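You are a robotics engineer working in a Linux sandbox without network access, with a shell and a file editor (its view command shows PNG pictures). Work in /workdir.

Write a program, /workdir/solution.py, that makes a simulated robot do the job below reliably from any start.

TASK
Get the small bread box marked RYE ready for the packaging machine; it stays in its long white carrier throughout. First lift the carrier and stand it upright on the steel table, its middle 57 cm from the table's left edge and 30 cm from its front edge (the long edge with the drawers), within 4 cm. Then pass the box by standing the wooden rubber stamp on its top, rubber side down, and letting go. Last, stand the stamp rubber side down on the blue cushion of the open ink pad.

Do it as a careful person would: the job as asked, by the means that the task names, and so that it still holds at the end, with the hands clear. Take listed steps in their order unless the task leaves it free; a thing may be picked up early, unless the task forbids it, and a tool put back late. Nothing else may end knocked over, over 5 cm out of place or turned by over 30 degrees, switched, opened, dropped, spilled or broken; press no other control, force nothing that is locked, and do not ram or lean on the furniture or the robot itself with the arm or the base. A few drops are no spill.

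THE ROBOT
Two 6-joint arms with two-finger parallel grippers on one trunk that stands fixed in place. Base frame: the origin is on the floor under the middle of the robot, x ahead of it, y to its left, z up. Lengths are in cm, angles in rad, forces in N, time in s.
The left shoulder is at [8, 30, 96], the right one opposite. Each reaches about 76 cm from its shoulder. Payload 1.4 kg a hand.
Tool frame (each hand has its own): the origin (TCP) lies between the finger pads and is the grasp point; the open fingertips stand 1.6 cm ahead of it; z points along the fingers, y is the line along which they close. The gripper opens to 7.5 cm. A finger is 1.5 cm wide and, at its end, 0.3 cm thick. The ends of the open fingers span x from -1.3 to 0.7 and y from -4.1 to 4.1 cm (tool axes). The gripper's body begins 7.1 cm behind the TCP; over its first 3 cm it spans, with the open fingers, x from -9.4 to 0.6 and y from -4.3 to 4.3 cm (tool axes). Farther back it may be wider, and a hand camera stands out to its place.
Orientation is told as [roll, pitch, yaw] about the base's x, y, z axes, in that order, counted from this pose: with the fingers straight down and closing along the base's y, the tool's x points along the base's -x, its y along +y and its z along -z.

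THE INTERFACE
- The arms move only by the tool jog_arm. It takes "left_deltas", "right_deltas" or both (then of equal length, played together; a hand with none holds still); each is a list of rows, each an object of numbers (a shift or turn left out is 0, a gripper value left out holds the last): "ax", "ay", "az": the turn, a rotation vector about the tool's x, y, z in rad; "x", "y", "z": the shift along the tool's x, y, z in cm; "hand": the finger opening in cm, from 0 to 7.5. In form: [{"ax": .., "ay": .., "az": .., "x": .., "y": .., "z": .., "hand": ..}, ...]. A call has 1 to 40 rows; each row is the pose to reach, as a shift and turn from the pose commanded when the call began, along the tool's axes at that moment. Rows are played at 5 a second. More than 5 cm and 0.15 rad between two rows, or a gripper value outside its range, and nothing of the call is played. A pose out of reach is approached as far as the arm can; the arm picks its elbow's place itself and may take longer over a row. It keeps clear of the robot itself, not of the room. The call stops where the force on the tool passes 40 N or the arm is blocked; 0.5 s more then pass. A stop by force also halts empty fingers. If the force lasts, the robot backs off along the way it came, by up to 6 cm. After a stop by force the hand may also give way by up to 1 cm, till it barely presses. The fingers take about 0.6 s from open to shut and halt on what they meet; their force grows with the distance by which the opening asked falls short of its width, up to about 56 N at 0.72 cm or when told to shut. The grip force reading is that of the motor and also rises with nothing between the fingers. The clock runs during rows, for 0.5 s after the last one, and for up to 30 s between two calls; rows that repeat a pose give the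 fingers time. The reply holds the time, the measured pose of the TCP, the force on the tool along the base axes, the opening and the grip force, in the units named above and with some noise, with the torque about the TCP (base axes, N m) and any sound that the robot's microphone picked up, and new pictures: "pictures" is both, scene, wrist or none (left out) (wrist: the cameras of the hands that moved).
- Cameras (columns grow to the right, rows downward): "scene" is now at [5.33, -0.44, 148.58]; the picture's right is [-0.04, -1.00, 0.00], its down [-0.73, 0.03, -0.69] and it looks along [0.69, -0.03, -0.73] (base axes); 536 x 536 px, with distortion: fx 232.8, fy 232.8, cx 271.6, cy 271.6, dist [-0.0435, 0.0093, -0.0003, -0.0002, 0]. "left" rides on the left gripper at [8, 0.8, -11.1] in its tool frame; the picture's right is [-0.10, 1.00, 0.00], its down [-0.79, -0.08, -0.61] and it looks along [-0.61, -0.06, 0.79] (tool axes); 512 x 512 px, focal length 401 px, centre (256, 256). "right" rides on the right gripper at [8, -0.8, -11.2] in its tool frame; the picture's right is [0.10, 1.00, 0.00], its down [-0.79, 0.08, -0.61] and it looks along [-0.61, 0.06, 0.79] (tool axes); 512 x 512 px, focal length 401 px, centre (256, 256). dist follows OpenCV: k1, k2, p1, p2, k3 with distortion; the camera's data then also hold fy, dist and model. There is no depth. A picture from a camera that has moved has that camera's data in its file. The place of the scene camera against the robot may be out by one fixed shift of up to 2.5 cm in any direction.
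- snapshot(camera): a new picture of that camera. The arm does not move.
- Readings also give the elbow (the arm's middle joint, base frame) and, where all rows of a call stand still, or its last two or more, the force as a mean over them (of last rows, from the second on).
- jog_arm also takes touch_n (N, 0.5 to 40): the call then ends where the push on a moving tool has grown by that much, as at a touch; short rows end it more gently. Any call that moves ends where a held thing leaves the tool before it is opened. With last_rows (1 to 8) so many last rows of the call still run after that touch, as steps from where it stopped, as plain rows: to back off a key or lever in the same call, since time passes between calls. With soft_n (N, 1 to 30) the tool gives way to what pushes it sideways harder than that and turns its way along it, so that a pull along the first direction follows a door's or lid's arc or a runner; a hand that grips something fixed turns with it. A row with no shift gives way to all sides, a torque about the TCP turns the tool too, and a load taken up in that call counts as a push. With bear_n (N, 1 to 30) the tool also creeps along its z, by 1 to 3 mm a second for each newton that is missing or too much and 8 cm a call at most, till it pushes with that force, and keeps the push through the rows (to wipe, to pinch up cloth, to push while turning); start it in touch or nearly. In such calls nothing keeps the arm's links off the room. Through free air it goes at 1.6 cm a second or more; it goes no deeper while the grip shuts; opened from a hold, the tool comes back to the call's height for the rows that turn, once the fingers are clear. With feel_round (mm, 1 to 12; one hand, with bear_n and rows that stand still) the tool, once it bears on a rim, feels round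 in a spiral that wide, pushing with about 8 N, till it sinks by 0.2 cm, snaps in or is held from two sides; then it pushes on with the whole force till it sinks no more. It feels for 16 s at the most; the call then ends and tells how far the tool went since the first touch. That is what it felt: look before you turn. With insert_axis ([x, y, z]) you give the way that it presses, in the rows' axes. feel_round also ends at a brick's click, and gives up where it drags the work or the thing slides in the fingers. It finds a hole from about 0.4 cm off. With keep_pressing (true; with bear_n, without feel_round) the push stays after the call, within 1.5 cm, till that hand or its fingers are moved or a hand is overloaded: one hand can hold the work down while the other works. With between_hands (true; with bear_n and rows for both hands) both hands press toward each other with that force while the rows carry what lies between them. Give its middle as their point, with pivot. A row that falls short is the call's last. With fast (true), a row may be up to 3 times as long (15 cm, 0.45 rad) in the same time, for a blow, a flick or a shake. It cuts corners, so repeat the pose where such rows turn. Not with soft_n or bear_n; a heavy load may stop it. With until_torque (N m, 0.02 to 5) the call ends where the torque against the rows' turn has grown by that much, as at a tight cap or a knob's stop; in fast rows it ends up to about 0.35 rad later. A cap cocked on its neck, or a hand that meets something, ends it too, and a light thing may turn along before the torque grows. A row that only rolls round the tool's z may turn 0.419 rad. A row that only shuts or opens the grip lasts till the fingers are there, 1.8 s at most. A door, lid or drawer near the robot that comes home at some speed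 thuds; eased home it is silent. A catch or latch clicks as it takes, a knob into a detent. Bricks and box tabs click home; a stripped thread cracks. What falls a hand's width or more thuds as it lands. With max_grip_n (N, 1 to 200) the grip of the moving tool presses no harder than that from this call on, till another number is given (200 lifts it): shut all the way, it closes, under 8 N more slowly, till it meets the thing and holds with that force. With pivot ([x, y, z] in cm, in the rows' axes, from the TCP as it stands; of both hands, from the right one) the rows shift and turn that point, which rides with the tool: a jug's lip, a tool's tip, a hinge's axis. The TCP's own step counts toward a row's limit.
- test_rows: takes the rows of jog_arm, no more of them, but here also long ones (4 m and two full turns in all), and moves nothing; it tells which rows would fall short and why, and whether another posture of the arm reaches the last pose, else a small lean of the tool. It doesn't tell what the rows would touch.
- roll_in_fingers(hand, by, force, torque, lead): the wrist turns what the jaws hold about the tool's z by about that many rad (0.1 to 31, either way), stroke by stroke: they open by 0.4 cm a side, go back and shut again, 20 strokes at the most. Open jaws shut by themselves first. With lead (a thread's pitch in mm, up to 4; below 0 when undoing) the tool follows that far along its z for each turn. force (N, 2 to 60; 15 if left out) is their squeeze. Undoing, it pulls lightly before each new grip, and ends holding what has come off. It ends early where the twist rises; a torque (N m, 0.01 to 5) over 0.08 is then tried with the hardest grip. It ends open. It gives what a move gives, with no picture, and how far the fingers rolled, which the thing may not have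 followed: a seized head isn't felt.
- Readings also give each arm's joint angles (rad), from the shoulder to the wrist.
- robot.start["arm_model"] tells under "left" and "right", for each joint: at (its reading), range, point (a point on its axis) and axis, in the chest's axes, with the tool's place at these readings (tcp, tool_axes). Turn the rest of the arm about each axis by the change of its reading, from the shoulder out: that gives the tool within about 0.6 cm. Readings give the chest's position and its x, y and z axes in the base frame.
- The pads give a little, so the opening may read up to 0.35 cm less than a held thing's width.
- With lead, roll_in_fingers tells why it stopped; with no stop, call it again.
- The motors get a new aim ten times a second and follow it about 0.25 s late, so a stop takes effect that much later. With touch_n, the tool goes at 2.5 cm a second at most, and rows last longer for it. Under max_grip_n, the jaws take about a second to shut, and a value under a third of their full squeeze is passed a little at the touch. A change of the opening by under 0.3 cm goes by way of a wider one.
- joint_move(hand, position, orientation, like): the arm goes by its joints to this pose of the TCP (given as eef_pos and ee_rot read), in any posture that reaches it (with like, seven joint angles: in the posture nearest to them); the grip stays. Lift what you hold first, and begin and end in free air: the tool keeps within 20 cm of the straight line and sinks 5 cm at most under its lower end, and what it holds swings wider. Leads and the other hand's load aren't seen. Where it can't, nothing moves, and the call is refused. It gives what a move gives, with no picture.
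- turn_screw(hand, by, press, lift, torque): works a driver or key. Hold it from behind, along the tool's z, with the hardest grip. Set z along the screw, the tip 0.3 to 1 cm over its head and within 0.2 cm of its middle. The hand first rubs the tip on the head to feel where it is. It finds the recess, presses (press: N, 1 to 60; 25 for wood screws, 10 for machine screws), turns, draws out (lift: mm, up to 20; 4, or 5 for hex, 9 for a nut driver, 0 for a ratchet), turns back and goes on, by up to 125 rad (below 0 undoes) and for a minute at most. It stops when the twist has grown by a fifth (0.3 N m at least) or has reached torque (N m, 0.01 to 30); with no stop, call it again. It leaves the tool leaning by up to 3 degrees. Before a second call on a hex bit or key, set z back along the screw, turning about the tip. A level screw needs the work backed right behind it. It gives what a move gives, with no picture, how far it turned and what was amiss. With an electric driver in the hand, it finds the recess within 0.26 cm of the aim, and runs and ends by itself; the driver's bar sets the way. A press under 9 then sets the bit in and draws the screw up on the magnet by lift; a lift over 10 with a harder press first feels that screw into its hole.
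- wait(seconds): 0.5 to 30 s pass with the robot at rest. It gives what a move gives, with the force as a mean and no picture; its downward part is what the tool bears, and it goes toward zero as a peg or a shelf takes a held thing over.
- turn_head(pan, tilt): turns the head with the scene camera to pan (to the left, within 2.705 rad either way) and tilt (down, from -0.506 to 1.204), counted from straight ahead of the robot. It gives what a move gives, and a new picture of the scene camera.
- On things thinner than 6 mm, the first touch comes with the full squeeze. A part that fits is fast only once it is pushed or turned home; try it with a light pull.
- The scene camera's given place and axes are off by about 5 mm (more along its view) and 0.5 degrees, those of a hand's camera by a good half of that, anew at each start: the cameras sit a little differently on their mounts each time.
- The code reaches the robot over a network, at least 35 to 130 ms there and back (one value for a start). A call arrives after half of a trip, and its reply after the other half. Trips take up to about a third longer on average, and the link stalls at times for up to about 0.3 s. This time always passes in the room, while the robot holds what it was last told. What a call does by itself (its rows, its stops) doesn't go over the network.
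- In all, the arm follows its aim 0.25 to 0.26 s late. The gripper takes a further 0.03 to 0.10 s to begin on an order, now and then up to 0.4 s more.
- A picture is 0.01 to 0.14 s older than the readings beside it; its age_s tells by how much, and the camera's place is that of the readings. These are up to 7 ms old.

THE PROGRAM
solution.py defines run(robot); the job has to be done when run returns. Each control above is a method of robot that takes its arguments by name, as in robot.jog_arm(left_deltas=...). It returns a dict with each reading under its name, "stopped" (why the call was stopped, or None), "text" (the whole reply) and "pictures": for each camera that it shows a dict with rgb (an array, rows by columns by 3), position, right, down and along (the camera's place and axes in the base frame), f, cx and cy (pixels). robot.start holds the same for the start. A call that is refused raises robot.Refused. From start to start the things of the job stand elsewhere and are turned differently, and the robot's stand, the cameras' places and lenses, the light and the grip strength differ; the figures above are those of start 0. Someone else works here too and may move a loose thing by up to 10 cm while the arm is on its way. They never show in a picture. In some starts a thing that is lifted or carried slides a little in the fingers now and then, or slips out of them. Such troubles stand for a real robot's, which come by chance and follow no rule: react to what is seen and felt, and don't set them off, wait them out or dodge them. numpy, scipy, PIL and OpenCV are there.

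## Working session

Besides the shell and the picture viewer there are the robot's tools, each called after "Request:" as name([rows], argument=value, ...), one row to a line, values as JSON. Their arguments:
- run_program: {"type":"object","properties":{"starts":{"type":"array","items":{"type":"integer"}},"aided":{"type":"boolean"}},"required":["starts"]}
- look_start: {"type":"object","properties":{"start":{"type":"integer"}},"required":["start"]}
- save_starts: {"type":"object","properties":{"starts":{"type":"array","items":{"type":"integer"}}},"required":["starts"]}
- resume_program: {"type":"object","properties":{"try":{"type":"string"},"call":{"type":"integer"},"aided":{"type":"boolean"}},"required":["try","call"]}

Start 0 reads:
clock: 0.0
left_eef_pos: [39.73, 30.14, 88.52]
left_ee_rot: [0.007, 0.0, -0.005]
left_force: [0.9, -0.3, -0.3]
left_ft_torque: [-0.03, 0.01, 0.0]
left_gripper_width: 7.49
left_gripper_force: 0.0
left_joint angles: [0.0, 0.466, 0.0, 1.627, 1.047, 1.578, -0.005]
left_elbow: [19.92, 29.99, 119.61]
right_eef_pos: [30.67, -30.21, 88.46]
right_ee_rot: [-0.005, -0.005, 0.0]
right_force: [0.5, 0.0, 0.3]
right_ft_torque: [-0.02, 0.02, 0.0]
right_gripper_width: 7.49
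right_gripper_force: 0.1
right_joint angles: [-0.005, 0.138, 0.0, 2.065, 0.934, 1.576, -0.005]
right_elbow: [11.6, -30.0, 122.1]
chest position: [-0.0, 0.02, 96.01]
chest axes: [[1.0, 0.0, 0.0], [0.0, 1.0, 0.0], [0.0, 0.0, 1.0]]
head pan, tilt: [-0.045, 0.815]
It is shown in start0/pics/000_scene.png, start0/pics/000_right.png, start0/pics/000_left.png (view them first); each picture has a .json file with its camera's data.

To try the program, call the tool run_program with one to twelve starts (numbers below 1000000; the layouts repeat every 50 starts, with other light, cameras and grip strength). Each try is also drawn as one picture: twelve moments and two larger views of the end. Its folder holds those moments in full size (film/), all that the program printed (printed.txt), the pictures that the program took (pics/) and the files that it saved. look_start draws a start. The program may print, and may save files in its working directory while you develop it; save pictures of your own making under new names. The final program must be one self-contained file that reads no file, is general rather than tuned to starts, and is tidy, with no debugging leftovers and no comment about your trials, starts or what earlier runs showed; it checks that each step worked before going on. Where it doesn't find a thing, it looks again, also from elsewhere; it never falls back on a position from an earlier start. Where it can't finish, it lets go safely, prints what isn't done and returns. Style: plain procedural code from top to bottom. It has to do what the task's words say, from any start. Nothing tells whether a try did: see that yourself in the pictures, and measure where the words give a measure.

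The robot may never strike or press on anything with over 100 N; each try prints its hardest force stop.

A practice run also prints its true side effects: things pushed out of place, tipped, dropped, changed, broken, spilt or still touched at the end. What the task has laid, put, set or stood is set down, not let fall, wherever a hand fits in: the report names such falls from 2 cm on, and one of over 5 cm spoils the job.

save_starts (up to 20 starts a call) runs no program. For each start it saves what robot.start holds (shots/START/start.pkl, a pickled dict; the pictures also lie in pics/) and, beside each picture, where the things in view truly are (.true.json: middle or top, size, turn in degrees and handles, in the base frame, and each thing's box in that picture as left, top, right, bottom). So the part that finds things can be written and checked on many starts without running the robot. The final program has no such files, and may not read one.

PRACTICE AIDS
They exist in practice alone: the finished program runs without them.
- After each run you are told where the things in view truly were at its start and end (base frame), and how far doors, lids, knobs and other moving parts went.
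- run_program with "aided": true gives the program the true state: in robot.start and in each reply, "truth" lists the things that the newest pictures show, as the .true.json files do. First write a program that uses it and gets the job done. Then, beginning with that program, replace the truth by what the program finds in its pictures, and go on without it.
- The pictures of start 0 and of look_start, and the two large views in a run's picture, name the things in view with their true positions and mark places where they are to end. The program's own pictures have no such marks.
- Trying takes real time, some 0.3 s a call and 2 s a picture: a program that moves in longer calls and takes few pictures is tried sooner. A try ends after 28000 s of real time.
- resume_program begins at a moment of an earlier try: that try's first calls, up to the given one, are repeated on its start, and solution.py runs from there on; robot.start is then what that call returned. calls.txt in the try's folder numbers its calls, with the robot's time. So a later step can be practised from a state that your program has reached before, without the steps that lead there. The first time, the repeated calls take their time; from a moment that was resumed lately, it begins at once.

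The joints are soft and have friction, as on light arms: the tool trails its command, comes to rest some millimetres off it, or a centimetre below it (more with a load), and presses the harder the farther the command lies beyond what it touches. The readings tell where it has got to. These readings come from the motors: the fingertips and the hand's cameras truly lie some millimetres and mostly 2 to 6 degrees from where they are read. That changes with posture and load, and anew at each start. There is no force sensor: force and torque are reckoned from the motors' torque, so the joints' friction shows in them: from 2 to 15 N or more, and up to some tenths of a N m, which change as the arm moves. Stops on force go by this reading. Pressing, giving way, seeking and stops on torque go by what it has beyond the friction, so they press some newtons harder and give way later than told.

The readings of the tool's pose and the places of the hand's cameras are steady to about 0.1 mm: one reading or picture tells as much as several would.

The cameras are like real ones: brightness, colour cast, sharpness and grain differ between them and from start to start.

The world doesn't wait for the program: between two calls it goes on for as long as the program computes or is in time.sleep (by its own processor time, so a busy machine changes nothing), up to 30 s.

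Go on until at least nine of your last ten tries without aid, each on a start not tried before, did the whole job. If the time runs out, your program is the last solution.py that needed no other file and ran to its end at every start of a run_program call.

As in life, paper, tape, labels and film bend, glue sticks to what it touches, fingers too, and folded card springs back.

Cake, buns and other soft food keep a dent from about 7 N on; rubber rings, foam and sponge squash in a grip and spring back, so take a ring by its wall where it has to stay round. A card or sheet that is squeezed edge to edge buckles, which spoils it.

```bash
cd /workdir; ls -laR . | head -50; cat start0/pics/*.json; nproc; free -g; python3 -V; python3 -c "import cv2, scipy, numpy; print(cv2.__version__, scipy.__version__, numpy.__version__)"; pip list 2>/dev/null
```

```text
.:
total 16
drwxr-xr-x  4 agent agent 4096 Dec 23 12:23 .
drwxr-xr-x 22 root  root  4096 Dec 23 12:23 ..
drwxr-xr-x  2 agent agent 4096 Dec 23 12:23 pics
drwxr-xr-x  3 agent agent 4096 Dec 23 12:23 start0

./pics:
total 8
drwxr-xr-x 2 agent agent 4096 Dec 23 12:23 .
drwxr-xr-x 4 agent agent 4096 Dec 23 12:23 ..

./start0:
total 12
drwxr-xr-x 3 agent agent 4096 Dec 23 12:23 .
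drwxr-xr-x 4 agent agent 4096 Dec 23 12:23 ..
drwxr-xr-x 2 agent agent 4096 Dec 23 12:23 pics

./start0/pics:
total 1028
drwxr-xr-x 2 agent agent   4096 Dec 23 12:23 .
drwxr-xr-x 3 agent agent   4096 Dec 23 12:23 ..
-rw-r--r-- 1 agent agent    196 Jan  1  1970 000_left.json
-rw-r--r-- 1 agent agent 313226 Jan  1  1970 000_left.png
-rw-r--r-- 1 agent agent    196 Jan  1  1970 000_right.json
-rw-r--r-- 1 agent agent 318004 Jan  1  1970 000_right.png
-rw-r--r-- 1 agent agent    274 Jan  1  1970 000_scene.json
-rw-r--r-- 1 agent agent 393393 Jan  1  1970 000_scene.png
{"position": [31.71, 30.91, 99.69], "right": [0.1018, 0.9948, 0.0086], "down": [0.7859, -0.0857, 0.6124], "along": [0.6099, -0.0556, -0.7906], "f": 400.9, "cx": 256.0, "cy": 256.0, "age_s": 0.029}{"position": [22.54, -30.97, 99.58], "right": [-0.099, 0.9951, -0.0045], "down": [0.7834, 0.0807, 0.6164], "along": [0.6137, 0.0575, -0.7875], "f": 400.9, "cx": 256.0, "cy": 256.0, "age_s": 0.035}{"position": [5.33, -0.44, 148.58], "right": [-0.0448, -0.999, 0.0], "down": [-0.7272, 0.0326, -0.6857], "along": [0.685, -0.0307, -0.7279], "f": 232.8, "cx": 271.6, "cy": 271.6, "fy": 232.8, "dist": [-0.0435, 0.0093, -0.0003, -0.0002, 0], "model": "radial", "age_s": 0.042}2
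               total        used        free      shared  buff/cache   available
Mem:               3           0           3           0           0           3
Swap:              0           0           0
Python 3.13.15
4.12.0 1.16.1 2.3.5
```

View /workdir/start0/pics/000_scene.png

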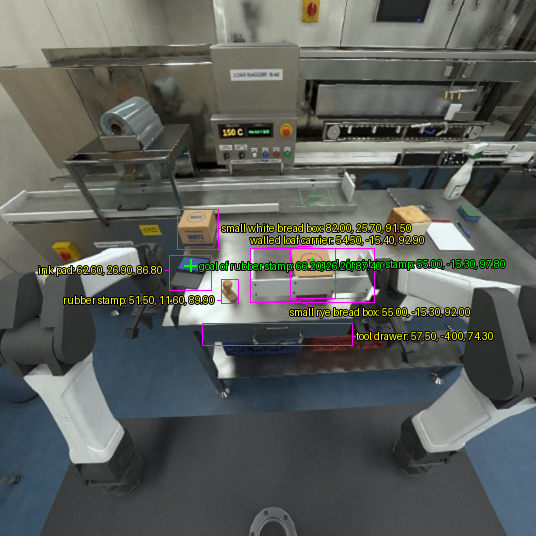

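View /workdir/start0/pics/000_left.png

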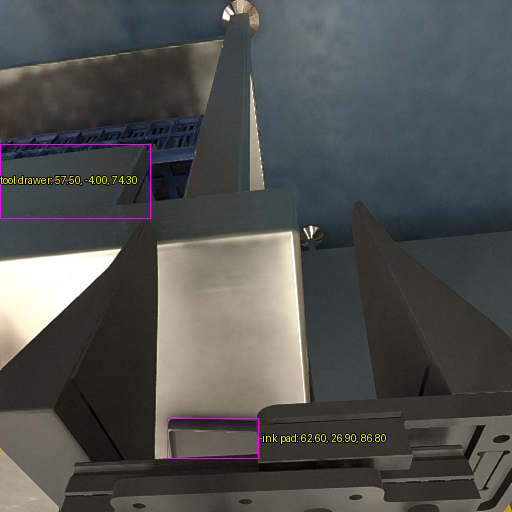

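View /workdir/start0/pics/000_right.png

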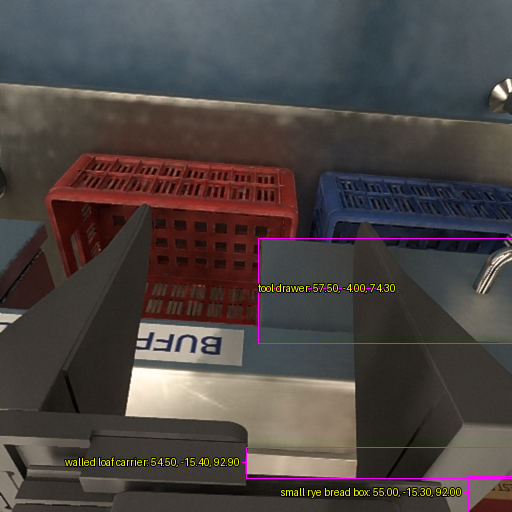

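Request:
save_starts(starts=[0,1,2,3,4,5,6,7,8,9,10,11,12,13,14,15,16,17,18,19])

```text
shots/0: start.pkl, pics/000_scene.true.json, pics/000_right.true.json, pics/000_left.true.json
shots/1: start.pkl, pics/000_scene.true.json, pics/000_right.true.json, pics/000_left.true.json
shots/2: start.pkl, pics/000_scene.true.json, pics/000_right.true.json, pics/000_left.true.json
shots/3: start.pkl, pics/000_scene.true.json, pics/000_right.true.json, pics/000_left.true.json
shots/4: start.pkl, pics/000_scene.true.json, pics/000_right.true.json, pics/000_left.true.json
shots/5: start.pkl, pics/000_scene.true.json, pics/000_right.true.json, pics/000_left.true.json
shots/6: start.pkl, pics/000_scene.true.json, pics/000_right.true.json, pics/000_left.true.json
shots/7: start.pkl, pics/000_scene.true.json, pics/000_right.true.json, pics/000_left.true.json
shots/8: start.pkl, pics/000_scene.true.json, pics/000_right.true.json, pics/000_left.true.json
shots/9: start.pkl, pics/000_scene.true.json, pics/000_right.true.json, pics/000_left.true.json
shots/10: start.pkl, pics/000_scene.true.json, pics/000_right.true.json, pics/000_left.true.json
shots/11: start.pkl, pics/000_scene.true.json, pics/000_right.true.json, pics/000_left.true.json
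shots/12: start.pkl, pics/000_scene.true.json, pics/000_right.true.json, pics/000_left.true.json
shots/13: start.pkl, pics/000_scene.true.json, pics/000_right.true.json, pics/000_left.true.json
shots/14: start.pkl, pics/000_scene.true.json, pics/000_right.true.json, pics/000_left.true.json
shots/15: start.pkl, pics/000_scene.true.json, pics/000_right.true.json, pics/000_left.true.json
shots/16: start.pkl, pics/000_scene.true.json, pics/000_right.true.json, pics/000_left.true.json
shots/17: start.pkl, pics/000_scene.true.json, pics/000_right.true.json, pics/000_left.true.json
shots/18: start.pkl, pics/000_scene.true.json, pics/000_right.true.json, pics/000_left.true.json
shots/19: start.pkl, pics/000_scene.true.json, pics/000_right.true.json, pics/000_left.true.json
```

Request:
look_start(start=1)

```text
clock: 0.0
left_eef_pos: [39.76, 30.07, 88.57]
left_ee_rot: [-0.007, -0.002, 0.0]
left_force: [-0.5, 0.5, 0.1]
left_ft_torque: [0.02, 0.0, -0.01]
left_gripper_width: 7.51
left_gripper_force: 0.0
left_joint angles: [-0.005, 0.466, 0.0, 1.625, 1.047, 1.564, -0.005]
left_elbow: [19.9, 30.11, 119.6]
right_eef_pos: [39.77, -29.74, 88.41]
right_ee_rot: [0.007, -0.003, 0.009]
right_force: [0.1, 0.4, -0.1]
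right_ft_torque: [0.0, 0.04, 0.0]
right_gripper_width: 7.51
right_gripper_force: 0.1
right_joint angles: [0.003, 0.468, 0.0, 1.628, 1.042, 1.564, -0.005]
right_elbow: [19.91, -29.9, 119.61]
chest position: [0.01, 0.01, 96.02]
chest axes: [[1.0, 0.0, 0.0], [0.0, 1.0, 0.0], [0.0, 0.0, 1.0]]
head pan, tilt: [0.012, 0.864]
pictures: runs/002_start1/pics/000_scene.png, runs/002_start1/pics/000_right.png, runs/002_start1/pics/000_left.png
```

```bash
cd /workdir; cat shots/0/pics/000_scene.true.json; echo; cat shots/1/pics/000_scene.true.json; python3 -c "
import pickle
d=pickle.load(open('shots/0/start.pkl','rb'))
for k,v in d.items():
    if k=='pictures':
        for c,p in v.items(): print(c,{a:(b if a!='rgb' else b.shape) for a,b in p.items()})
    else: print(k,':',v)
"; ls -R shots/0 runs
```

```text
{"time_s": 0.0, "things": [{"name": "walled loaf carrier", "centre": [54.5, -15.4, 92.9], "size": [14.6, 38.7, 13.8], "yaw": 0.0, "tilt": 0, "foot_top_z": [86.0, 99.8], "box": [250, 248, 374, 302]}, {"name": "buffer table", "top": [80.0, -39.0, 86.0], "size": [136.0, 35.0], "yaw": -90.0}, {"name": "rubber stamp", "centre": [51.5, 11.6, 89.9], "size": [6.2, 3.2, 7.8], "yaw": -143.0, "tilt": 0, "foot_top_z": [86.0, 93.8], "handles": [[51.5, 11.6, 92.1]], "box": [221, 279, 238, 303]}, {"name": "small rye bread box", "centre": [55.0, -15.3, 92.0], "size": [12.0, 12.0, 11.0], "yaw": -90.0, "tilt": 0, "foot_top_z": [86.5, 97.5], "box": [290, 248, 335, 298]}, {"name": "ink pad", "top": [66.2, 26.2, 87.4], "size": [9.6, 5.8], "yaw": 79.0}, {"name": "ink pad", "centre": [62.6, 26.9, 86.8], "size": [11.0, 14.4, 1.6], "yaw": 79.0, "tilt": 0, "foot_top_z": [86.0, 87.6], "box": [169, 255, 211, 290]}, {"name": "tool drawer", "centre": [57.5, -4.0, 74.3], "handles": [[39.2, -4.0, 75.0]],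 "moves": "slides", "axis": [-1.0, 0.0, 0.0], "now": 0.0, "shut_open": [0.0, 36.0], "box": [202, 323, 352, 345]}, {"name": "small white bread box", "centre": [82.0, 25.7, 91.5], "size": [12.0, 12.0, 11.0], "yaw": -92.0, "tilt": 0, "foot_top_z": [86.0, 97.0], "box": [177, 209, 218, 249]}]}
{"time_s": 0.0, "things": [{"name": "walled loaf carrier", "centre": [58.2, -15.1, 92.9], "size": [14.6, 38.7, 13.8], "yaw": 0.0, "tilt": 0, "foot_top_z": [86.0, 99.8], "box": [260, 228, 386, 284]}, {"name": "buffer table", "top": [90.0, -29.0, 86.0], "size": [136.0, 35.0], "yaw": -90.0}, {"name": "rubber stamp", "centre": [55.0, 20.2, 89.9], "size": [6.2, 3.2, 7.8], "yaw": -166.0, "tilt": 0, "foot_top_z": [86.0, 93.8], "handles": [[55.0, 20.2, 92.1]], "box": [205, 259, 219, 283]}, {"name": "small rye bread box", "centre": [58.7, -15.0, 92.0], "size": [12.0, 12.0, 11.0], "yaw": -90.0, "tilt": 0, "foot_top_z": [86.5, 97.5], "box": [300, 231, 347, 281]}, {"name": "ink pad", "top": [72.4, 24.5, 87.4], "size": [9.6, 5.8], "yaw": 176.0}, {"name": "ink pad", "centre": [72.2, 20.9, 86.8], "size": [11.0, 14.4, 1.6], "yaw": 176.0, "tilt": 0, "foot_top_z": [86.0, 87.6], "box": [197, 228, 241, 252]}, {"name": "tool drawer", "centre": [67.5, 6.0, 74.3], "handles": [[49.2, 6.0, 75.0]], "moves": "slides", "axis": [-1.0, 0.0, 0.0], "now": 0.0, "shut_open": [0.0, 36.0], "box": [186, 292, 331, 311]}]}stopped : None
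text : clock: 0.0
left_eef_pos: [39.73, 30.14, 88.52]
left_ee_rot: [0.007, 0.0, -0.005]
left_force: [0.9, -0.3, -0.3]
left_ft_torque: [-0.03, 0.01, 0.0]
left_gripper_width: 7.49
left_gripper_force: 0.0
left_joint angles: [0.0, 0.466, 0.0, 1.627, 1.047, 1.578, -0.005]
left_elbow: [19.92, 29.99, 119.61]
right_eef_pos: [30.67, -30.21, 88.46]
right_ee_rot: [-0.005, -0.005, 0.0]
right_force: [0.5, 0.0, 0.3]
right_ft_torque: [-0.02, 0.02, 0.0]
right_gripper_width: 7.49
right_gripper_force: 0.1
right_joint angles: [-0.005, 0.138, 0.0, 2.065, 0.934, 1.576, -0.005]
right_elbow: [11.6, -30.0, 122.1]
chest position: [-0.0, 0.02, 96.01]
chest axes: [[1.0, 0.0, 0.0], [0.0, 1.0, 0.0], [0.0, 0.0, 1.0]]
head pan, tilt: [-0.045, 0.815]
clock : 0.0
left_eef_pos : [39.73, 30.14, 88.52]
left_ee_rot : [0.007, 0.0, -0.005]
left_force : [0.9, -0.3, -0.3]
left_ft_torque : [-0.03, 0.01, 0.0]
left_gripper_width : 7.49
left_gripper_force : 0.0
left_joint angles : [0.0, 0.466, 0.0, 1.627, 1.047, 1.578, -0.005]
left_elbow : [19.92, 29.99, 119.61]
right_eef_pos : [30.67, -30.21, 88.46]
right_ee_rot : [-0.005, -0.005, 0.0]
right_force : [0.5, 0.0, 0.3]
right_ft_torque : [-0.02, 0.02, 0.0]
right_gripper_width : 7.49
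right_gripper_force : 0.1
right_joint angles : [-0.005, 0.138, 0.0, 2.065, 0.934, 1.576, -0.005]
right_elbow : [11.6, -30.0, 122.1]
chest position : [-0.0, 0.02, 96.01]
chest axes : [[1.0, 0.0, 0.0], [0.0, 1.0, 0.0], [0.0, 0.0, 1.0]]
head pan, tilt : [-0.045, 0.815]
scene {'position': array([  5.33,  -0.44, 148.58]), 'right': array([-0.0448, -0.999 ,  0.    ]), 'down': array([-0.7272,  0.0326, -0.6857]), 'along': array([ 0.685 , -0.0307, -0.7279]), 'f': 232.8, 'cx': 271.6, 'cy': 271.6, 'fy': 232.8, 'dist': array([-0.0435,  0.0093, -0.0003, -0.0002,  0.    ]), 'model': 'radial', 'age_s': 0.042, 'rgb': (536, 536, 3)}
right {'position': array([ 22.54, -30.97,  99.58]), 'right': array([-0.099 ,  0.9951, -0.0045]), 'down': array([0.7834, 0.0807, 0.6164]), 'along': array([ 0.6137,  0.0575, -0.7875]), 'f': 400.9, 'cx': 256.0, 'cy': 256.0, 'age_s': 0.035, 'rgb': (512, 512, 3)}
left {'position': array([31.71, 30.91, 99.69]), 'right': array([0.1018, 0.9948, 0.0086]), 'down': array([ 0.7859, -0.0857,  0.6124]), 'along': array([ 0.6099, -0.0556, -0.7906]), 'f': 400.9, 'cx': 256.0, 'cy': 256.0, 'age_s': 0.029, 'rgb': (512, 512, 3)}
arm_model : {'left': {'at': [0.00017, 0.46653, 0.0, 1.627, 1.04755, 1.57813, -0.00506], 'range': [[-2.58309, 3.01942], [-1.53589, 2.05949], [0.0, 0.0], [0.03491, 3.05433], [-1.53589, 1.53589], [0.03491, 3.10669], [-2.05949, 2.05949]], 'point': [[6.0, 30.0, -4.09], [8.0, 30.0, 0.0], [8.0, 30.0, 0.0], [19.87, 29.99, 23.58], [44.1, 29.99, 16.55], [48.05, 29.99, 9.15], [44.1, 30.02, 5.62]], 'axis': [[0.0, 0.0, -1.0], [0.0002, 1.0, 0.0], [0.0, 0.0, 0.0], [0.0002, 1.0, 0.0], [0.0002, 1.0, 0.0], [1.0, -0.0002, 0.0006], [-0.0006, -0.0073, 1.0]], 'slides': [False, False, False, False, False, False, False], 'tcp': [39.71, 30.14, -7.48], 'tool_axes': [[-1.0, 0.0053,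 -0.0006], [0.0053, 1.0, 0.0073], [0.0006, 0.0073, -1.0]]}, 'right': {'at': [-0.00454, 0.13788, 0.0, 2.06525, 0.93358, 1.57586, -0.00506], 'range': [[-2.58309, 3.01942], [-1.53589, 2.05949], [0.0, 0.0], [0.03491, 3.05433], [-1.53589, 1.53589], [0.03491, 3.10669], [-2.05949, 2.05949]], 'point': [[6.0, -30.0, -4.09], [8.0, -30.01, 0.0], [8.0, -30.01, 0.0], [11.63, -30.02, 26.15], [34.94, -30.13, 16.51], [38.92, -30.15, 9.13], [34.99, -30.15, 5.58]], 'axis': [[0.0, 0.0, 1.0], [0.0045, 1.0, 0.0], [0.0, 0.0, 0.0], [0.0045, 1.0, 0.0], [0.0045, 1.0, 0.0], [-1.0, 0.0045, -0.0049], [0.0049, -0.0051, -1.0]], 'slides': [False, False, False, False, False, False, False], 'tcp': [30.66, -30.22, -7.54], 'tool_axes': [[-1.0, -0.0005, -0.0049], [-0.0005, 1.0, -0.0051], [0.0049, -0.0051, -1.0]]}}
runs:
002_start1

runs/002_start1:
pics

runs/002_start1/pics:
000_left.json
000_left.png
000_right.json
000_right.png
000_scene.json
000_scene.png

shots/0:
pics
start.pkl

shots/0/pics:
000_left.json
000_left.png
000_left.true.json
000_right.json
000_right.png
000_right.true.json
000_scene.json
000_scene.png
000_scene.true.json
```

View /workdir/runs/002_start1/pics/000_scene.png

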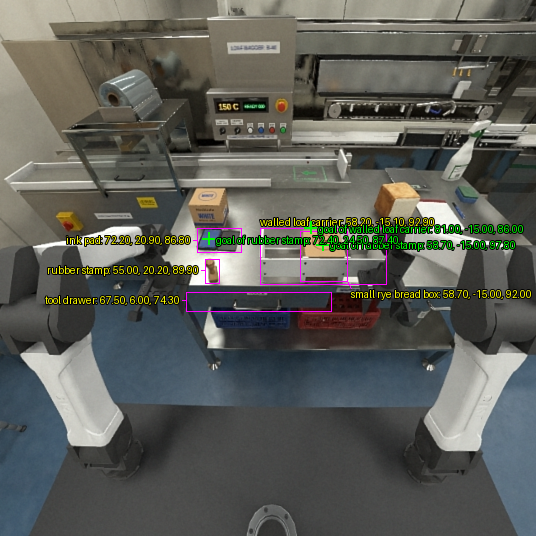

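```bash
cd /workdir; mkdir -p dev; cat > dev/mont.py <<'E'
import pickle,cv2,numpy as np,sys,json
ims=[]
for s in range(0,12):
    d=pickle.load(open(f'shots/{s}/start.pkl','rb'))
    im=d['pictures']['scene']['rgb']
    h,w=im.shape[:2]
    c=im[int(h*.3):int(h*.7),int(w*.25):int(w*.95)]
    c=cv2.resize(c,(640,366),interpolation=cv2.INTER_CUBIC)
    cv2.putText(c,f'{s} {w}',(5,20),0,.7,(255,255,0),2)
    ims.append(c)
M=np.vstack([np.hstack(ims[i:i+3]) for i in range(0,12,3)])
cv2.imwrite('dev/m.png',M[...,::-1])
d=pickle.load(open(f'shots/0/start.pkl','rb'))
im=d['pictures']['scene']['rgb']
cv2.imwrite('dev/z.png',cv2.resize(im[170:370,150:450],None,fx=5,fy=5,interpolation=cv2.INTER_CUBIC)[...,::-1])
for s in range(20):
    t=json.load(open(f'shots/{s}/pics/000_scene.true.json'))
    d=pickle.load(open(f'shots/{s}/start.pkl','rb'))
    p=d['pictures']['scene']
    print(s,p['position'],p['f'],p['rgb'].shape,d['head pan, tilt'],d['left_eef_pos'],d['right_eef_pos'],d['chest position'])
    for x in t['things']:
        print('    ',x['name'],x.get('centre'),x.get('top'),x.get('size'),x.get('yaw'))
E
python3 dev/mont.py
```

```text
0 [  5.33  -0.44 148.58] 232.8 (536, 536, 3) [-0.045, 0.815] [39.73, 30.14, 88.52] [30.67, -30.21, 88.46] [-0.0, 0.02, 96.01]
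     walled loaf carrier [54.5, -15.4, 92.9] None [14.6, 38.7, 13.8] 0.0
     buffer table None [80.0, -39.0, 86.0] [136.0, 35.0] -90.0
     rubber stamp [51.5, 11.6, 89.9] None [6.2, 3.2, 7.8] -143.0
     small rye bread box [55.0, -15.3, 92.0] None [12.0, 12.0, 11.0] -90.0
     ink pad None [66.2, 26.2, 87.4] [9.6, 5.8] 79.0
     ink pad [62.6, 26.9, 86.8] None [11.0, 14.4, 1.6] 79.0
     tool drawer [57.5, -4.0, 74.3] None None None
     small white bread box [82.0, 25.7, 91.5] None [12.0, 12.0, 11.0] -92.0
1 [5.0000e+00 1.2000e-01 1.4811e+02] 236.7 (536, 536, 3) [0.012, 0.864] [39.76, 30.07, 88.57] [39.77, -29.74, 88.41] [0.01, 0.01, 96.02]
     walled loaf carrier [58.2, -15.1, 92.9] None [14.6, 38.7, 13.8] 0.0
     buffer table None [90.0, -29.0, 86.0] [136.0, 35.0] -90.0
     rubber stamp [55.0, 20.2, 89.9] None [6.2, 3.2, 7.8] -166.0
     small rye bread box [58.7, -15.0, 92.0] None [12.0, 12.0, 11.0] -90.0
     ink pad None [72.4, 24.5, 87.4] [9.6, 5.8] 176.0
     ink pad [72.2, 20.9, 86.8] None [11.0, 14.4, 1.6] 176.0
     tool drawer [67.5, 6.0, 74.3] None None None
2 [  3.85  -0.82 146.85] 231.6 (536, 536, 3) [-0.096, 1.002] [39.64, 30.06, 88.53] [30.7, -30.07, 88.47] [0.01, 0.0, 96.01]
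     walled loaf carrier [51.0, -15.1, 92.9] None [14.6, 38.7, 13.8] 0.0
     buffer table None [80.0, -29.0, 86.0] [136.0, 35.0] -90.0
     rubber stamp [43.5, 13.5, 89.9] None [6.2, 3.2, 7.8] -169.0
     small rye bread box [51.5, -15.0, 92.0] None [12.0, 12.0, 11.0] -90.0
     ink pad None [62.8, 23.0, 87.4] [9.6, 5.8] 41.0
     ink pad [60.4, 25.7, 86.8] None [11.0, 14.4, 1.6] 41.0
     tool drawer [57.5, 6.0, 74.3] None None None
     small white bread box [78.5, 26.0, 91.5] None [12.0, 12.0, 11.0] -92.0
3 [  5.29  -0.28 148.52] 265.2 (536, 536, 3) [-0.028, 0.822] [30.58, 30.06, 88.56] [38.07, -40.68, 88.58] [0.0, -0.02, 96.0]
     walled loaf carrier [44.6, -10.1, 92.9] None [14.6, 38.7, 13.8] 0.0
     buffer table None [75.0, -24.0, 86.0] [136.0, 35.0] -90.0
     rubber stamp [40.4, 27.9, 89.9] None [6.2, 3.2, 7.8] 102.0
     small rye bread box [45.1, -10.0, 92.0] None [12.0, 12.0, 11.0] -90.0
     ink pad None [60.2, 29.2, 87.4] [9.6, 5.8] 96.0
     supply drawer [52.5, -59.0, 74.3] None None None
     ink pad [56.6, 28.8, 86.8] None [11.0, 14.4, 1.6] 96.0
     tool drawer [52.5, 11.0, 74.3] None None None
     bread block [75.0, -45.0, 91.9] None None None
     small white bread box [72.1, 31.0, 91.5] None [12.0, 12.0, 11.0] -92.0
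     writing pad [75.0, -65.0, 86.4] None [14.8, 21.0, 0.8] -94.0
4 [  4.72   1.16 147.85] 227.1 (536, 536, 3) [0.124, 0.892] [30.77, 30.26, 88.52] [39.69, -30.01, 88.44] [0.01, 0.0, 95.99]
     walled loaf carrier [49.5, -4.2, 92.9] None [14.6, 38.7, 13.8] 0.0
     buffer table None [75.0, -24.0, 86.0] [136.0, 35.0] -90.0
     rubber stamp [40.5, 27.9, 89.9] None [6.2, 3.2, 7.8] 60.0
     small rye bread box [50.0, -4.1, 92.0] None [12.0, 12.0, 11.0] -90.0
     ink pad None [71.1, 22.8, 87.4] [9.6, 5.8] 179.0
     tool drawer [52.5, 11.0, 74.3] None None None
     supply drawer [52.5, -59.0, 74.3] None None None
     bread block [75.0, -45.0, 91.9] None None None
     ink pad [71.0, 19.2, 86.8] None [11.0, 14.4, 1.6] 179.0
5 [  4.45  -1.29 147.56] 221.8 (536, 536, 3) [-0.141, 0.923] [39.68, 29.72, 88.51] [30.71, -30.2, 88.47] [-0.01, 0.01, 96.0]
     walled loaf carrier [54.5, -16.2, 92.9] None [14.6, 38.7, 13.8] 0.0
     buffer table None [80.0, -39.0, 86.0] [136.0, 35.0] -90.0
     rubber stamp [47.2, 17.5, 89.9] None [6.2, 3.2, 7.8] 154.0
     small rye bread box [55.0, -16.1, 92.0] None [12.0, 12.0, 11.0] -90.0
     ink pad None [66.6, 11.4, 87.4] [9.6, 5.8] 72.0
     ink pad [63.2, 12.5, 86.8] None [11.0, 14.4, 1.6] 72.0
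     tool drawer [57.5, -4.0, 74.3] None None None
     small white bread box [82.0, 24.9, 91.5] None [12.0, 12.0, 11.0] -92.0
6 [  3.76   0.99 146.79] 223.3 (536, 536, 3) [0.119, 1.011] [30.72, 30.25, 88.57] [39.76, -30.31, 88.49] [0.0, -0.01, 95.98]
     walled loaf carrier [49.5, 1.3, 92.9] None [14.6, 38.7, 13.8] 0.0
     buffer table None [75.0, -19.0, 86.0] [136.0, 35.0] -90.0
     rubber stamp [40.4, 36.4, 89.9] None [6.2, 3.2, 7.8] 103.0
     small rye bread box [50.0, 1.4, 92.0] None [12.0, 12.0, 11.0] -90.0
     tool drawer [52.5, 16.0, 74.3] None None None
     supply drawer [52.5, -54.0, 74.3] None None None
     ink pad [58.9, 38.7, 86.8] None [11.0, 14.4, 1.6] 91.0
     bread block [75.0, -40.0, 91.9] None None None
7 [  3.57  -1.26 146.64] 272.7 (536, 536, 3) [-0.152, 1.028] [39.82, 29.98, 88.55] [37.8, -41.08, 88.59] [-0.03, -0.0, 96.01]
     walled loaf carrier [44.4, -15.1, 92.9] None [14.6, 38.7, 13.8] 0.0
     buffer table None [75.0, -29.0, 86.0] [136.0, 35.0] -90.0
     rubber stamp [40.3, 20.8, 89.9] None [6.2, 3.2, 7.8] -175.0
     small rye bread box [44.9, -15.0, 92.0] None [12.0, 12.0, 11.0] -90.0
     ink pad None [58.1, 22.2, 87.4] [9.6, 5.8] 174.0
     ink pad [57.7, 18.6, 86.8] None [11.0, 14.4, 1.6] 174.0
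     supply drawer [52.5, -64.0, 74.3] None None None
     tool drawer [52.5, 6.0, 74.3] None None None
     small white bread box [71.9, 26.0, 91.5] None [12.0, 12.0, 11.0] -92.0
     bread block [75.0, -50.0, 91.9] None None None
8 [  4.3    0.83 147.31] 216.9 (536, 536, 3) [0.093, 0.949] [49.6, 30.13, 88.61] [30.62, -30.07, 88.46] [0.01, 0.01, 96.0]
     walled loaf carrier [49.5, -5.4, 92.9] None [14.6, 38.7, 13.8] 0.0
     buffer table None [75.0, -29.0, 86.0] [136.0, 35.0] -90.0
     rubber stamp [39.4, 24.2, 89.9] None [6.2, 3.2, 7.8] 49.0
     small rye bread box [50.0, -5.3, 92.0] None [12.0, 12.0, 11.0] -90.0
     ink pad None [56.2, 32.3, 87.4] [9.6, 5.8] -85.0
     ink pad [59.8, 32.6, 86.8] None [11.0, 14.4, 1.6] -85.0
     small white bread box [77.0, 35.7, 91.5] None [12.0, 12.0, 11.0] -92.0
     tool drawer [52.5, 6.0, 74.3] None None None
     supply drawer [52.5, -64.0, 74.3] None None None
9 [ 4.6900e+00 -1.3000e-01  1.4772e+02] 295.0 (536, 536, 3) [-0.014, 0.906] [30.62, 30.1, 88.56] [37.85, -40.94, 88.52] [-0.0, -0.01, 96.01]
     walled loaf carrier [44.8, -5.1, 92.9] None [14.6, 38.7, 13.8] 0.0
     buffer table None [75.0, -19.0, 86.0] [136.0, 35.0] -90.0
     rubber stamp [40.9, 24.4, 89.9] None [6.2, 3.2, 7.8] -150.0
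     small rye bread box [45.3, -5.0, 92.0] None [12.0, 12.0, 11.0] -90.0
     ink pad None [60.5, 26.1, 87.4] [9.6, 5.8] 97.0
     supply drawer [52.5, -54.0, 74.3] None None None
     ink pad [56.9, 25.7, 86.8] None [11.0, 14.4, 1.6] 97.0
     tool drawer [52.5, 16.0, 74.3] None None None
     bread block [75.0, -40.0, 91.9] None None None
     writing pad [75.0, -60.0, 86.4] None [14.8, 21.0, 0.8] -94.0
     small white bread box [72.3, 36.0, 91.5] None [12.0, 12.0, 11.0] -92.0
10 [  4.12   0.84 147.13] 230.0 (536, 536, 3) [0.096, 0.97] [39.78, 30.05, 88.66] [39.79, -30.26, 88.49] [-0.01, -0.0, 96.01]
     walled loaf carrier [49.5, 1.1, 92.9] None [14.6, 38.7, 13.8] 0.0
     buffer table None [75.0, -24.0, 86.0] [136.0, 35.0] -90.0
     rubber stamp [40.5, 29.9, 89.9] None [6.2, 3.2, 7.8] -14.0
     small rye bread box [50.0, 1.2, 92.0] None [12.0, 12.0, 11.0] -90.0
     ink pad None [62.7, 20.3, 87.4] [9.6, 5.8] -84.0
     ink pad [66.3, 20.7, 86.8] None [11.0, 14.4, 1.6] -84.0
     tool drawer [52.5, 11.0, 74.3] None None None
     supply drawer [52.5, -59.0, 74.3] None None None
     bread block [75.0, -45.0, 91.9] None None None
     small white bread box [77.0, 42.2, 91.5] None [12.0, 12.0, 11.0] -92.0
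11 [  4.84  -0.18 147.91] 275.6 (536, 536, 3) [-0.019, 0.885] [39.67, 29.75, 88.75] [37.87, -40.65, 88.66] [0.01, -0.01, 96.01]
     walled loaf carrier [41.9, -10.1, 92.9] None [14.6, 38.7, 13.8] 0.0
     buffer table None [75.0, -24.0, 86.0] [136.0, 35.0] -90.0
     rubber stamp [40.5, 21.2, 89.9] None [6.2, 3.2, 7.8] -164.0
     small rye bread box [42.4, -10.0, 92.0] None [12.0, 12.0, 11.0] -90.0
     ink pad None [49.8, 21.0, 87.4] [9.6, 5.8] -90.0
     ink pad [53.4, 21.0, 86.8] None [11.0, 14.4, 1.6] -90.0
     tool drawer [52.5, 11.0, 74.3] None None None
     supply drawer [52.5, -59.0, 74.3] None None None
     small white bread box [69.4, 31.0, 91.5] None [12.0, 12.0, 11.0] -92.0
     bread block [75.0, -45.0, 91.9] None None None
     writing pad [75.0, -65.0, 86.4] None [14.8, 21.0, 0.8] -94.0
12 [  5.74   1.36 149.35] 273.6 (536, 536, 3) [0.131, 0.74] [39.48, 30.03, 89.57] [39.85, -30.26, 88.5] [0.01, 0.0, 95.99]
     walled loaf carrier [49.5, 0.7, 92.9] None [14.6, 38.7, 13.8] 0.0
     buffer table None [75.0, -24.0, 86.0] [136.0, 35.0] -90.0
     rubber stamp [47.4, 37.5, 89.9] None [6.2, 3.2, 7.8] -170.0
     small rye bread box [50.0, 0.8, 92.0] None [12.0, 12.0, 11.0] -90.0
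     ink pad None [58.8, 26.9, 87.4] [9.6, 5.8] -3.0
     ink pad [59.0, 30.5, 86.8] None [11.0, 14.4, 1.6] -3.0
     tool drawer [52.5, 11.0, 74.3] None None None
     supply drawer [52.5, -59.0, 74.3] None None None
     bread block [75.0, -45.0, 91.9] None None None
     small white bread box [77.0, 41.8, 91.5] None [12.0, 12.0, 11.0] -92.0
13 [  5.26  -2.78 149.05] 266.8 (536, 536, 3) [-0.276, 0.77] [39.65, 29.73, 88.49] [30.61, -30.17, 88.42] [0.0, 0.01, 95.99]
     walled loaf carrier [50.4, -25.1, 92.9] None [14.6, 38.7, 13.8] 0.0
     buffer table None [80.0, -39.0, 86.0] [136.0, 35.0] -90.0
     rubber stamp [46.0, 11.9, 89.9] None [6.2, 3.2, 7.8] -31.0
     small rye bread box [50.9, -25.0, 92.0] None [12.0, 12.0, 11.0] -90.0
     ink pad None [64.1, 6.8, 87.4] [9.6, 5.8] 16.0
     ink pad [63.1, 10.3, 86.8] None [11.0, 14.4, 1.6] 16.0
     tool drawer [57.5, -4.0, 74.3] None None None
     small white bread box [77.9, 16.0, 91.5] None [12.0, 12.0, 11.0] -92.0
14 [  5.8    0.27 149.29] 215.7 (536, 536, 3) [0.024, 0.745] [39.74, 30.09, 88.58] [30.73, -30.01, 88.49] [0.01, -0.0, 96.0]
     walled loaf carrier [54.5, -11.8, 92.9] None [14.6, 38.7, 13.8] 0.0
     buffer table None [80.0, -29.0, 86.0] [136.0, 35.0] -90.0
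     rubber stamp [47.7, 12.4, 89.9] None [6.2, 3.2, 7.8] -29.0
     small rye bread box [55.0, -11.7, 92.0] None [12.0, 12.0, 11.0] -90.0
     ink pad None [63.7, 15.2, 87.4] [9.6, 5.8] 87.0
     ink pad [60.1, 15.4, 86.8] None [11.0, 14.4, 1.6] 87.0
     tool drawer [57.5, 6.0, 74.3] None None None
     small white bread box [82.0, 29.3, 91.5] None [12.0, 12.0, 11.0] -92.0
15 [  3.94   1.3  147.  ] 240.8 (536, 536, 3) [0.152, 0.984] [30.54, 29.93, 88.6] [30.72, -29.9, 88.44] [0.02, -0.0, 96.01]
     walled loaf carrier [49.5, -5.1, 92.9] None [14.6, 38.7, 13.8] 0.0
     buffer table None [75.0, -29.0, 86.0] [136.0, 35.0] -90.0
     rubber stamp [41.1, 27.0, 89.9] None [6.2, 3.2, 7.8] -145.0
     small rye bread box [50.0, -5.0, 92.0] None [12.0, 12.0, 11.0] -90.0
     ink pad None [58.3, 37.1, 87.4] [9.6, 5.8] -151.0
     ink pad [60.1, 33.9, 86.8] None [11.0, 14.4, 1.6] -151.0
     tool drawer [52.5, 6.0, 74.3] None None None
     supply drawer [52.5, -64.0, 74.3] None None None
16 [  4.83  -2.2  148.23] 234.4 (536, 536, 3) [-0.23, 0.852] [39.76, 29.91, 88.53] [29.98, -24.34, 88.46] [0.01, 0.0, 96.0]
     walled loaf carrier [46.9, -15.1, 92.9] None [14.6, 38.7, 13.8] 0.0
     buffer table None [80.0, -29.0, 86.0] [136.0, 35.0] -90.0
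     rubber stamp [43.8, 12.6, 89.9] None [6.2, 3.2, 7.8] 86.0
     small rye bread box [47.4, -15.0, 92.0] None [12.0, 12.0, 11.0] -90.0
     ink pad None [54.8, 16.0, 87.4] [9.6, 5.8] -90.0
     ink pad [58.4, 16.0, 86.8] None [11.0, 14.4, 1.6] -90.0
     tool drawer [57.5, 6.0, 74.3] None None None
     small white bread box [74.4, 26.0, 91.5] None [12.0, 12.0, 11.0] -92.0
17 [6.1800e+00 9.0000e-02 1.4997e+02] 246.2 (536, 536, 3) [0.009, 0.681] [39.73, 30.22, 88.59] [30.64, -30.05, 88.46] [0.01, 0.0, 96.01]
     walled loaf carrier [54.5, -8.6, 92.9] None [14.6, 38.7, 13.8] 0.0
     buffer table None [80.0, -29.0, 86.0] [136.0, 35.0] -90.0
     rubber stamp [47.8, 29.6, 89.9] None [6.2, 3.2, 7.8] 83.0
     small rye bread box [55.0, -8.5, 92.0] None [12.0, 12.0, 11.0] -90.0
     ink pad None [62.0, 26.2, 87.4] [9.6, 5.8] -11.0
     ink pad [62.7, 29.8, 86.8] None [11.0, 14.4, 1.6] -11.0
     tool drawer [57.5, 6.0, 74.3] None None None
     small white bread box [82.0, 32.5, 91.5] None [12.0, 12.0, 11.0] -92.0
18 [  3.84  -0.9  146.85] 280.8 (536, 536, 3) [-0.106, 1.002] [30.65, 29.79, 88.53] [30.95, -30.02, 88.52] [-0.0, 0.01, 95.99]
     walled loaf carrier [54.5, -13.9, 92.9] None [14.6, 38.7, 13.8] 0.0
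     buffer table None [80.0, -24.0, 86.0] [136.0, 35.0] -90.0
     rubber stamp [47.0, 24.4, 89.9] None [6.2, 3.2, 7.8] -53.0
     small rye bread box [55.0, -13.8, 92.0] None [12.0, 12.0, 11.0] -90.0
     ink pad None [63.0, 31.8, 87.4] [9.6, 5.8] -93.0
     ink pad [66.6, 31.6, 86.8] None [11.0, 14.4, 1.6] -93.0
     tool drawer [57.5, 11.0, 74.3] None None None
     supply drawer [57.5, -59.0, 74.3] None None None
19 [  4.88  -2.24 148.29] 232.1 (536, 536, 3) [-0.232, 0.845] [39.76, 29.75, 88.79] [30.59, -30.22, 88.42] [-0.0, -0.0, 96.01]
     walled loaf carrier [51.9, -20.1, 92.9] None [14.6, 38.7, 13.8] 0.0
     buffer table None [85.0, -34.0, 86.0] [136.0, 35.0] -90.0
     rubber stamp [50.4, 15.5, 89.9] None [6.2, 3.2, 7.8] -56.0
     small rye bread box [52.4, -20.0, 92.0] None [12.0, 12.0, 11.0] -90.0
     ink pad None [59.8, 11.0, 87.4] [9.6, 5.8] -90.0
     ink pad [63.4, 11.0, 86.8] None [11.0, 14.4, 1.6] -90.0
     tool drawer [62.5, 1.0, 74.3] None None None
     small white bread box [79.4, 21.0, 91.5] None [12.0, 12.0, 11.0] -92.0
```

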